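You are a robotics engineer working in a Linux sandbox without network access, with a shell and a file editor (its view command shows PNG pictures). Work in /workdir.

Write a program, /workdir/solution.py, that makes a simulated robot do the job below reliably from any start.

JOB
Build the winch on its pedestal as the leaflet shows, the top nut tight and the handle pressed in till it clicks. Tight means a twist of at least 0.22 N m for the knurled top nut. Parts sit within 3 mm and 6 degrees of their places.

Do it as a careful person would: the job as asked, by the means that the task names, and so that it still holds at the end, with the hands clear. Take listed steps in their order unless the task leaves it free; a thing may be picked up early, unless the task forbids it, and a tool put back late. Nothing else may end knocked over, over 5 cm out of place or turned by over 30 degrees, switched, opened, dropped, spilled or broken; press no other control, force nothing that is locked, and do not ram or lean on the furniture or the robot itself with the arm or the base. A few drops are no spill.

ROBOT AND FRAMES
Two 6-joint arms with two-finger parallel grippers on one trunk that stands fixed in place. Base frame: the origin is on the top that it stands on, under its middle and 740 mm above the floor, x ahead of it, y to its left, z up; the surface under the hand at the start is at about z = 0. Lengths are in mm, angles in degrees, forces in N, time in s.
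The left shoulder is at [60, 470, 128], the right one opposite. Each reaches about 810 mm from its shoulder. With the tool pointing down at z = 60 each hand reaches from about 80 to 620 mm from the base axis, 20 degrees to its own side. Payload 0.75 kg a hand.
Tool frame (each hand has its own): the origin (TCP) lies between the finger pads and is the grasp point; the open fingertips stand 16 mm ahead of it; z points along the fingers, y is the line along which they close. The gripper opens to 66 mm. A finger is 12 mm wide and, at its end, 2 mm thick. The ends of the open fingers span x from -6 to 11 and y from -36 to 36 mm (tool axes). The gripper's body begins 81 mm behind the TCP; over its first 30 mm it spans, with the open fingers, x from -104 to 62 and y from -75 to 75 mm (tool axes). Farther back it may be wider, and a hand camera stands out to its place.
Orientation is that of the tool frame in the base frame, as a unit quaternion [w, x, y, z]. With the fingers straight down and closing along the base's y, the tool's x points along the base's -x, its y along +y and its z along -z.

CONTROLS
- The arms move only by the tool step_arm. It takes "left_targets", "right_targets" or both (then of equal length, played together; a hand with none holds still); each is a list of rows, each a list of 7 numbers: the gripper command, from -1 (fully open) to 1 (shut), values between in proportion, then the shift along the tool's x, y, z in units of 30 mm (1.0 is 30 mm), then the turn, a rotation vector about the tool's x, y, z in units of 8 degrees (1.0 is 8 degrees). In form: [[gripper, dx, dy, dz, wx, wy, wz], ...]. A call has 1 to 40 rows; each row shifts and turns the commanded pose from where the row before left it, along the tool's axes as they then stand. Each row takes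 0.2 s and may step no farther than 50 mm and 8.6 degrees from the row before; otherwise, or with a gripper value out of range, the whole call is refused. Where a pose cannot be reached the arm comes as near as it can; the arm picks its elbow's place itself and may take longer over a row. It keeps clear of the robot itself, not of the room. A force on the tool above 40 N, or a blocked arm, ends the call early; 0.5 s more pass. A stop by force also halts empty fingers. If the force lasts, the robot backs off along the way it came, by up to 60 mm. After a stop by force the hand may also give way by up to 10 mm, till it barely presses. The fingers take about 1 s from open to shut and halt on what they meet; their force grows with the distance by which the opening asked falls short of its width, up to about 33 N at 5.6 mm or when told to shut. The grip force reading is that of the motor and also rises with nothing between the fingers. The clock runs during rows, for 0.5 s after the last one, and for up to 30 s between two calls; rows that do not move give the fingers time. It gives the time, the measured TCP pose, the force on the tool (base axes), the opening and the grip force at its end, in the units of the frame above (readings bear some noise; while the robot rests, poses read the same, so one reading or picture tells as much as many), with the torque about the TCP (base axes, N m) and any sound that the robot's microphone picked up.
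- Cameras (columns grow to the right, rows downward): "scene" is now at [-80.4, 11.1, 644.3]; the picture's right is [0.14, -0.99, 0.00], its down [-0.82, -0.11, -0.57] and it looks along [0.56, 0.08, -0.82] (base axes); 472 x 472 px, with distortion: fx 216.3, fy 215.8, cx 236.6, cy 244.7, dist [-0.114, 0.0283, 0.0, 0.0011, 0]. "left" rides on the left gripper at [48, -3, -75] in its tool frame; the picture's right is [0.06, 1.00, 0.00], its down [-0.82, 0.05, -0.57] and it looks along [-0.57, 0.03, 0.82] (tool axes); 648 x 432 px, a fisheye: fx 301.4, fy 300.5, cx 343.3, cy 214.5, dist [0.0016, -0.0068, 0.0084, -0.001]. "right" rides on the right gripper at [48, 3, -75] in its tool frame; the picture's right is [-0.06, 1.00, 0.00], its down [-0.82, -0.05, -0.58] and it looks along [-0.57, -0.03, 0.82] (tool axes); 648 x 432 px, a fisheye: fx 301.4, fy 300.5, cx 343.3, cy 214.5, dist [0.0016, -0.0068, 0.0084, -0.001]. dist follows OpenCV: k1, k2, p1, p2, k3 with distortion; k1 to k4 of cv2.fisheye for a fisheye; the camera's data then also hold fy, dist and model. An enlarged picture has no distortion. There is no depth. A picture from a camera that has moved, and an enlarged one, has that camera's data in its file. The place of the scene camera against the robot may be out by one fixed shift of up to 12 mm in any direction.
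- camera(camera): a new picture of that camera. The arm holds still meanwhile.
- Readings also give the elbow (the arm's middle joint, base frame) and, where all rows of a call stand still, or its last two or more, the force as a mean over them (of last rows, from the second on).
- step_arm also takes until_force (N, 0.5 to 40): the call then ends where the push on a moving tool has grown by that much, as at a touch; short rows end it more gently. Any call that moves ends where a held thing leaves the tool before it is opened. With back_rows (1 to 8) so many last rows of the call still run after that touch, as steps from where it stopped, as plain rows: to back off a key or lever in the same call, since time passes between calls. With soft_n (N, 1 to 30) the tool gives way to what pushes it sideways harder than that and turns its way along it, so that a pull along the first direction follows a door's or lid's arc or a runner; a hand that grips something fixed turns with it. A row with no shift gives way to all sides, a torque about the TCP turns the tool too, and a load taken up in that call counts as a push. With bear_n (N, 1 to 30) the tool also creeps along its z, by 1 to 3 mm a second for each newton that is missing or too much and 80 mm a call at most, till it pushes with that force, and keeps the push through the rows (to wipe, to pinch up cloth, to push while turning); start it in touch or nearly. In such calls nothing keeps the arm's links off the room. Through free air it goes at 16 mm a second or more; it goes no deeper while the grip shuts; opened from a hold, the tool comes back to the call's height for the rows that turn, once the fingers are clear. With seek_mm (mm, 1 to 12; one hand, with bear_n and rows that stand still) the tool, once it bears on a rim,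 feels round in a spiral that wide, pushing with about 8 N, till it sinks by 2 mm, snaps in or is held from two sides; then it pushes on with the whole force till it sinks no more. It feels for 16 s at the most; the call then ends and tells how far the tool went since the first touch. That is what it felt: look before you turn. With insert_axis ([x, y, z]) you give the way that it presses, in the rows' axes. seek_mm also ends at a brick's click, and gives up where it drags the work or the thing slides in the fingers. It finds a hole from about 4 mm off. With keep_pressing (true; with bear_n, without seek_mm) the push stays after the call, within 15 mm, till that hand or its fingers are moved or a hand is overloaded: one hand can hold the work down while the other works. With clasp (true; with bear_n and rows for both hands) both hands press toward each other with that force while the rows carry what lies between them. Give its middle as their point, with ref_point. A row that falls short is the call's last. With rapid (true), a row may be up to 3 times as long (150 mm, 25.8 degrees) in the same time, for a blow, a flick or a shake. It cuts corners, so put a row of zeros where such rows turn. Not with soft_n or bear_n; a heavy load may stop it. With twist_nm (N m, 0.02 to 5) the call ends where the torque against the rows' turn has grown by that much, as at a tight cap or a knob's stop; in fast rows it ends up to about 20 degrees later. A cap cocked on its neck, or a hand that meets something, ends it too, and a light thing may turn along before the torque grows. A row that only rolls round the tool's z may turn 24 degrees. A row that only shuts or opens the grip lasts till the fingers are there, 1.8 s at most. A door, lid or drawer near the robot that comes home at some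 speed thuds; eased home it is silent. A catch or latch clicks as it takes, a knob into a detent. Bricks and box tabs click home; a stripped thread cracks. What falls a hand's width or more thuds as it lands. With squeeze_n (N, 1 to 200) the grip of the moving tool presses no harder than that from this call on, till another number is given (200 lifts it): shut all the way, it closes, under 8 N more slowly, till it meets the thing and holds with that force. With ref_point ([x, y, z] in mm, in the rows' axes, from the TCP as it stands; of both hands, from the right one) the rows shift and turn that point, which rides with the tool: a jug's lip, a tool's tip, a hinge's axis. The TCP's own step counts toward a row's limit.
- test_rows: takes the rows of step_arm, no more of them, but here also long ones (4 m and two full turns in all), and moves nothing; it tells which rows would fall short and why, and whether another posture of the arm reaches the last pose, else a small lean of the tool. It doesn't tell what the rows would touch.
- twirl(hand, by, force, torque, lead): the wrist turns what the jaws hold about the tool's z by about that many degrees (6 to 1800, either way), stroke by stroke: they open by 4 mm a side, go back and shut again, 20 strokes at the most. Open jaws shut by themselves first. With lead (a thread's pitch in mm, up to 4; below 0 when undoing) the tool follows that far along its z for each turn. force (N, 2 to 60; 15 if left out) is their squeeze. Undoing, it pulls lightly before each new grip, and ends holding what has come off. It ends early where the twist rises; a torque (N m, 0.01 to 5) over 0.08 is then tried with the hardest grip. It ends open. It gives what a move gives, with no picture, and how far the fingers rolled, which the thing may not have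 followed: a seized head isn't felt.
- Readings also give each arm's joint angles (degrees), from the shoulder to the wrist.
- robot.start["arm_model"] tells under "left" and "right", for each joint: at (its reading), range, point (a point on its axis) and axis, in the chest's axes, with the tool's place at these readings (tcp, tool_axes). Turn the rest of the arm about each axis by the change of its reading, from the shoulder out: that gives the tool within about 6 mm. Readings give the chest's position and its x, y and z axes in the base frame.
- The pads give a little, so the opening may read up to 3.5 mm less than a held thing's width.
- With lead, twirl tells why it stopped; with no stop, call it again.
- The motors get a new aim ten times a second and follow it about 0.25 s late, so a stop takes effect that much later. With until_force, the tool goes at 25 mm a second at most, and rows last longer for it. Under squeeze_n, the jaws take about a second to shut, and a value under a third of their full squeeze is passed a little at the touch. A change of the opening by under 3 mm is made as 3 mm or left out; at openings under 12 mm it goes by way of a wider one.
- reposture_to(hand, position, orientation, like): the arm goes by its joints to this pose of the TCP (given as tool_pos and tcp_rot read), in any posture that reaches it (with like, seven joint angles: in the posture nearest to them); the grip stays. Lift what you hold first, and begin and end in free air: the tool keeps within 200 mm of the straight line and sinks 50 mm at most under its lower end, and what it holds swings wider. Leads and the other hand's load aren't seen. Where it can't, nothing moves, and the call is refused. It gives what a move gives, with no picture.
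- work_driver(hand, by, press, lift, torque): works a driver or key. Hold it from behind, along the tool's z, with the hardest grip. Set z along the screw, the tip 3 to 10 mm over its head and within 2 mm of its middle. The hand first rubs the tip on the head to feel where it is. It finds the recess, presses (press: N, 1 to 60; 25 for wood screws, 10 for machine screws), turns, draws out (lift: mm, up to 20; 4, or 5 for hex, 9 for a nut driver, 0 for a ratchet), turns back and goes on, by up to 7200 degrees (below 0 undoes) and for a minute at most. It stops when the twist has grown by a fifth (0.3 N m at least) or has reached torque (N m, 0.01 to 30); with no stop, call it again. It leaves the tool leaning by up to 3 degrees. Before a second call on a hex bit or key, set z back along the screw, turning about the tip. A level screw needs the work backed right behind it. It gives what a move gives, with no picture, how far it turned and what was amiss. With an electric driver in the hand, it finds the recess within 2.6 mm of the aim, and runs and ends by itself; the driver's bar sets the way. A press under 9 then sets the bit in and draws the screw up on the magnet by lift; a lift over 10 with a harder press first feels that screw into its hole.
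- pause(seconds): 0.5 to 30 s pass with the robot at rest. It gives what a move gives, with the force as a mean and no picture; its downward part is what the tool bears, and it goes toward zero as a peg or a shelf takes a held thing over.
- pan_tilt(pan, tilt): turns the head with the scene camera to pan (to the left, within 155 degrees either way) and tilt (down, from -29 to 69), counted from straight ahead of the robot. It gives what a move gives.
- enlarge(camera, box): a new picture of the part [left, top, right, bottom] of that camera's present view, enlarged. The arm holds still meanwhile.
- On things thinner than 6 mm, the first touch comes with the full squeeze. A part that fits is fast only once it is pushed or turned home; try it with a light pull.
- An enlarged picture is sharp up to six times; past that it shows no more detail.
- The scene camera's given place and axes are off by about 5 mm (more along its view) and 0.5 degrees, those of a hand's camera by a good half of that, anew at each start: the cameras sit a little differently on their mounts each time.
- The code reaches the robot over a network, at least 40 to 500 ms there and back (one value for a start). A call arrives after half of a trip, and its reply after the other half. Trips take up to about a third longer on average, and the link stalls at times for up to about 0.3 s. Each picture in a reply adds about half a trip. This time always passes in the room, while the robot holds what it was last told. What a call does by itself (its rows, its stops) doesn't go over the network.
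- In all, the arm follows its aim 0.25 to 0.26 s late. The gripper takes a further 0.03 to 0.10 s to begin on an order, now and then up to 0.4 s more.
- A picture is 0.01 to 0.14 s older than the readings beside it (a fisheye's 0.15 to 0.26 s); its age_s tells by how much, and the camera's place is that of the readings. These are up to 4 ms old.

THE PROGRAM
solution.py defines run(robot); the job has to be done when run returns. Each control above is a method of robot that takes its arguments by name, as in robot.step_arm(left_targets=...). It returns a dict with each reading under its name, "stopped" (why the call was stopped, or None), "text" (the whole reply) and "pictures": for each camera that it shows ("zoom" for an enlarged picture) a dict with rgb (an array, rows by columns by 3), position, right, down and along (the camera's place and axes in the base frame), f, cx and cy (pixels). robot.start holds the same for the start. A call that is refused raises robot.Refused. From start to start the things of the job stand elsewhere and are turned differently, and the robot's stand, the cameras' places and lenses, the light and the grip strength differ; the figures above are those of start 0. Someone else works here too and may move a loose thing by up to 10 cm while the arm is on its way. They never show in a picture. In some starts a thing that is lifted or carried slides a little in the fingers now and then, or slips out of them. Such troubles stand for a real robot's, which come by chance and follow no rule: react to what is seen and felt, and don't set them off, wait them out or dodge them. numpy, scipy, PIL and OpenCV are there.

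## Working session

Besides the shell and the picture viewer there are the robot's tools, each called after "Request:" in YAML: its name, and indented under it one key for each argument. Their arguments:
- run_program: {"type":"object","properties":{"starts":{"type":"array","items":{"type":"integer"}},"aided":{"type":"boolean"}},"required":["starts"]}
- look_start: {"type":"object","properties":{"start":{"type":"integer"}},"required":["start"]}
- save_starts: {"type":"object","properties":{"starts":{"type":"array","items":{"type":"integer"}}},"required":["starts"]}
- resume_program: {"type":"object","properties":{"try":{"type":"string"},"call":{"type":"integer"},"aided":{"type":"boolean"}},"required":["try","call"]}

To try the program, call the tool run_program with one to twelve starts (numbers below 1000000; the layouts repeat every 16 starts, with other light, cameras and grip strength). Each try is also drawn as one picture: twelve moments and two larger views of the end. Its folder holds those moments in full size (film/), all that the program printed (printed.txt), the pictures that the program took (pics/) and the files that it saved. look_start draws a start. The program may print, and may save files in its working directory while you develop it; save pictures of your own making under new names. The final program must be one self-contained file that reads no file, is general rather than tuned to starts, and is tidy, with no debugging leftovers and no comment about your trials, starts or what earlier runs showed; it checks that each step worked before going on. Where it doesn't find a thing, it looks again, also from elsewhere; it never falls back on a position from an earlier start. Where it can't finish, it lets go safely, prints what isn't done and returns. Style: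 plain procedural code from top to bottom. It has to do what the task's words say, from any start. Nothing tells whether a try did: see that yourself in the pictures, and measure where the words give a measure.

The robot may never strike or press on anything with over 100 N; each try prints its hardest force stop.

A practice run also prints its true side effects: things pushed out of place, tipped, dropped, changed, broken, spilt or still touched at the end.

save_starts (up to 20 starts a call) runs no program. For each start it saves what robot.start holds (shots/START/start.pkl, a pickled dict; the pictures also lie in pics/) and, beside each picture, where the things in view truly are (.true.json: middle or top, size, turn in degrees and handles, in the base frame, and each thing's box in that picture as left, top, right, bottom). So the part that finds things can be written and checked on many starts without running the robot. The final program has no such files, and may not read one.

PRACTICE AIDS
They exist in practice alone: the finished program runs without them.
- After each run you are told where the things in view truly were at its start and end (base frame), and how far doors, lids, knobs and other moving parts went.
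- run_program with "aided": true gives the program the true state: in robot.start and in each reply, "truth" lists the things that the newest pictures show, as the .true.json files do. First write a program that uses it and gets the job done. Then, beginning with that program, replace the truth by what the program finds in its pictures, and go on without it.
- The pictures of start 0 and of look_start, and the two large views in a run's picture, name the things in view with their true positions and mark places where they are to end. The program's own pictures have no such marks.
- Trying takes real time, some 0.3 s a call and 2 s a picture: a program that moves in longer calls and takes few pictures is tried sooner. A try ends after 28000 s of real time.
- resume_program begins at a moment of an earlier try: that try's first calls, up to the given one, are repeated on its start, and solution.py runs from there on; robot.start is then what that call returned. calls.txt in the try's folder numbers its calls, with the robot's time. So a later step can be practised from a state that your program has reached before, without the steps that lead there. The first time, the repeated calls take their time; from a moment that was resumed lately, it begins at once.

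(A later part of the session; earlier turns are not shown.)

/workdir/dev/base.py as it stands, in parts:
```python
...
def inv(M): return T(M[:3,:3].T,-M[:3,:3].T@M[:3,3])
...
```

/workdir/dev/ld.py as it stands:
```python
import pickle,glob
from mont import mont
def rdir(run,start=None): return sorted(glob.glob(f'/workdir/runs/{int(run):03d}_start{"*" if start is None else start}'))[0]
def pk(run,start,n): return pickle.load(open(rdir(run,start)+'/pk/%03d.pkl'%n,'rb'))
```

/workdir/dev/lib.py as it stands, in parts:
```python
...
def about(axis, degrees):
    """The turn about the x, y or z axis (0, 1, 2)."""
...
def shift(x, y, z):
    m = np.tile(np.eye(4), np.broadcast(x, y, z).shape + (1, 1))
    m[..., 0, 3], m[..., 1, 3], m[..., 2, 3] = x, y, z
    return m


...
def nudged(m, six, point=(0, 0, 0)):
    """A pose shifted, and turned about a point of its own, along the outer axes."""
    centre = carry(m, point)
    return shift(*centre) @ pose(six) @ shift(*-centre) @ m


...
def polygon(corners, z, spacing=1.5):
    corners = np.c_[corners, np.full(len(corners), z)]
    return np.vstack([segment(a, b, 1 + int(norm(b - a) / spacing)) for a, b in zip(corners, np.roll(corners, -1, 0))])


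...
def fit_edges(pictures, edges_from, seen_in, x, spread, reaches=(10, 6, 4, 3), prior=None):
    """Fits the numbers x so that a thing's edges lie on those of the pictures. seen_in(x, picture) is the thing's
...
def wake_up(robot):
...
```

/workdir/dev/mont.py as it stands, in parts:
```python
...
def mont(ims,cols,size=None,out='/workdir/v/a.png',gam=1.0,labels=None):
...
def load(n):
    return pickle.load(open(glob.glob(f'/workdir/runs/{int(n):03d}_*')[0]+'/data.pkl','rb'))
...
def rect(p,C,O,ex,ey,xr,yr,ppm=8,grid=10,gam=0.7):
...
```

View /workdir/v/a.png

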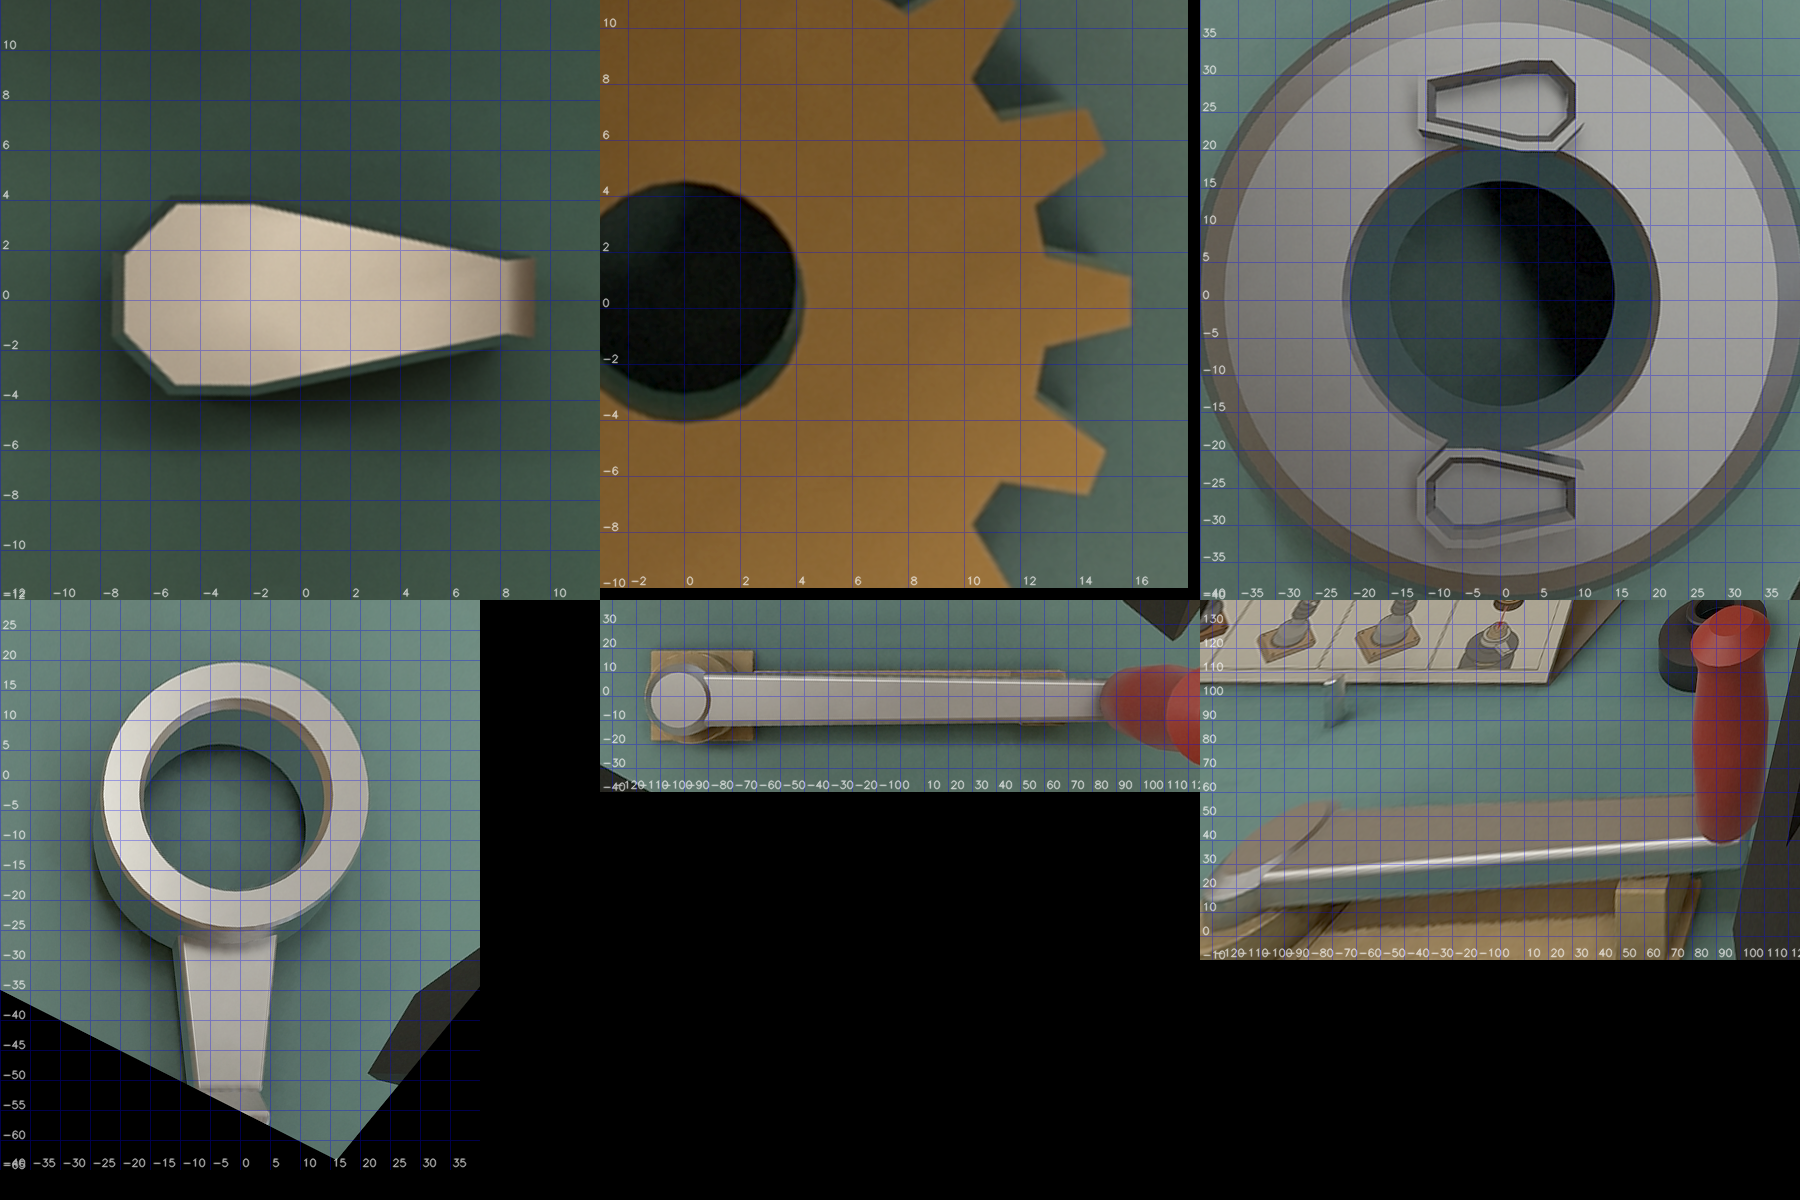

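```bash
cd /workdir/dev; cat > /tmp/a.py <<'E'
import sys; sys.path.insert(0,'/workdir/dev')
from lib import *
from ld import *
from mont import rect
def mirrored(h): return np.array(h+[(x,-y) for x,y in h[::-1]])
PI=mirrored([(-10,2.5),(-6.7,5.5),(-2.6,5.5),(10,2.9)]); PO=mirrored([(-11.2,3),(-7.2,6.7),(-2.5,6.7),(11.2,3.8)])
class R: start=pickle.load(open('/workdir/shots/2/start.pkl','rb'))
wake_up(R)
Ps=[]
for s,ped in((2,(330,-50,0)),(3,(380,0,0)),(4,(380,200,0))):
    for i in range(23):
        p=pk(12,s,i)
        if 'model' in p: continue
        p['fingers']=np.zeros((648,648),np.uint8); seen=inv(p['pose'])@shift(*ped)
        if i%11<4: continue
        x,sh,n,_=fit_edges([p],pedestal_edges,lambda x,_:nudged(seen,x,(0,0,50)),np.zeros(6),[15]*3+[3]*3,(12,8,5,4,3))
        if sh>.65: p['seen']=nudged(seen,x,(0,0,50)); Ps.append(p)
print(len(Ps))
def E(eye,p):
    e=np.vstack([polygon(PI,0,1),polygon(PO,0,1)]); return e
for k in(0,180):
    x,sh,n,_=fit_edges(Ps,E,lambda x,p:p['seen']@about(2,k)@shift(*x[:3])@about(2,x[3]),[29.8,22.2,37,139],[3,3,3,10],(4,3,2,2,2)); print(x,sh,n)
ims=[]
for p in sorted(Ps,key=lambda p:-inv(p['seen'])[2,3]/norm(p['seen'][:3,3]))[:6]:
    F=about(2,180)@shift(*x[:3])@about(2,x[3]); ims.append(rect(p,inv(p['seen']),F[:3,3],F[:3,0],F[:3,1],(-15,15),(-10,10),ppm=15,grid=5,gam=.6))
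mont(ims,3)
E
python /tmp/a.py
```

```text
36
[ 29.98  22.03  37.31 142.46] 0.5753333333333334 4500
[ 29.28  21.9   38.09 139.72] 0.5797777777777777 4500
```

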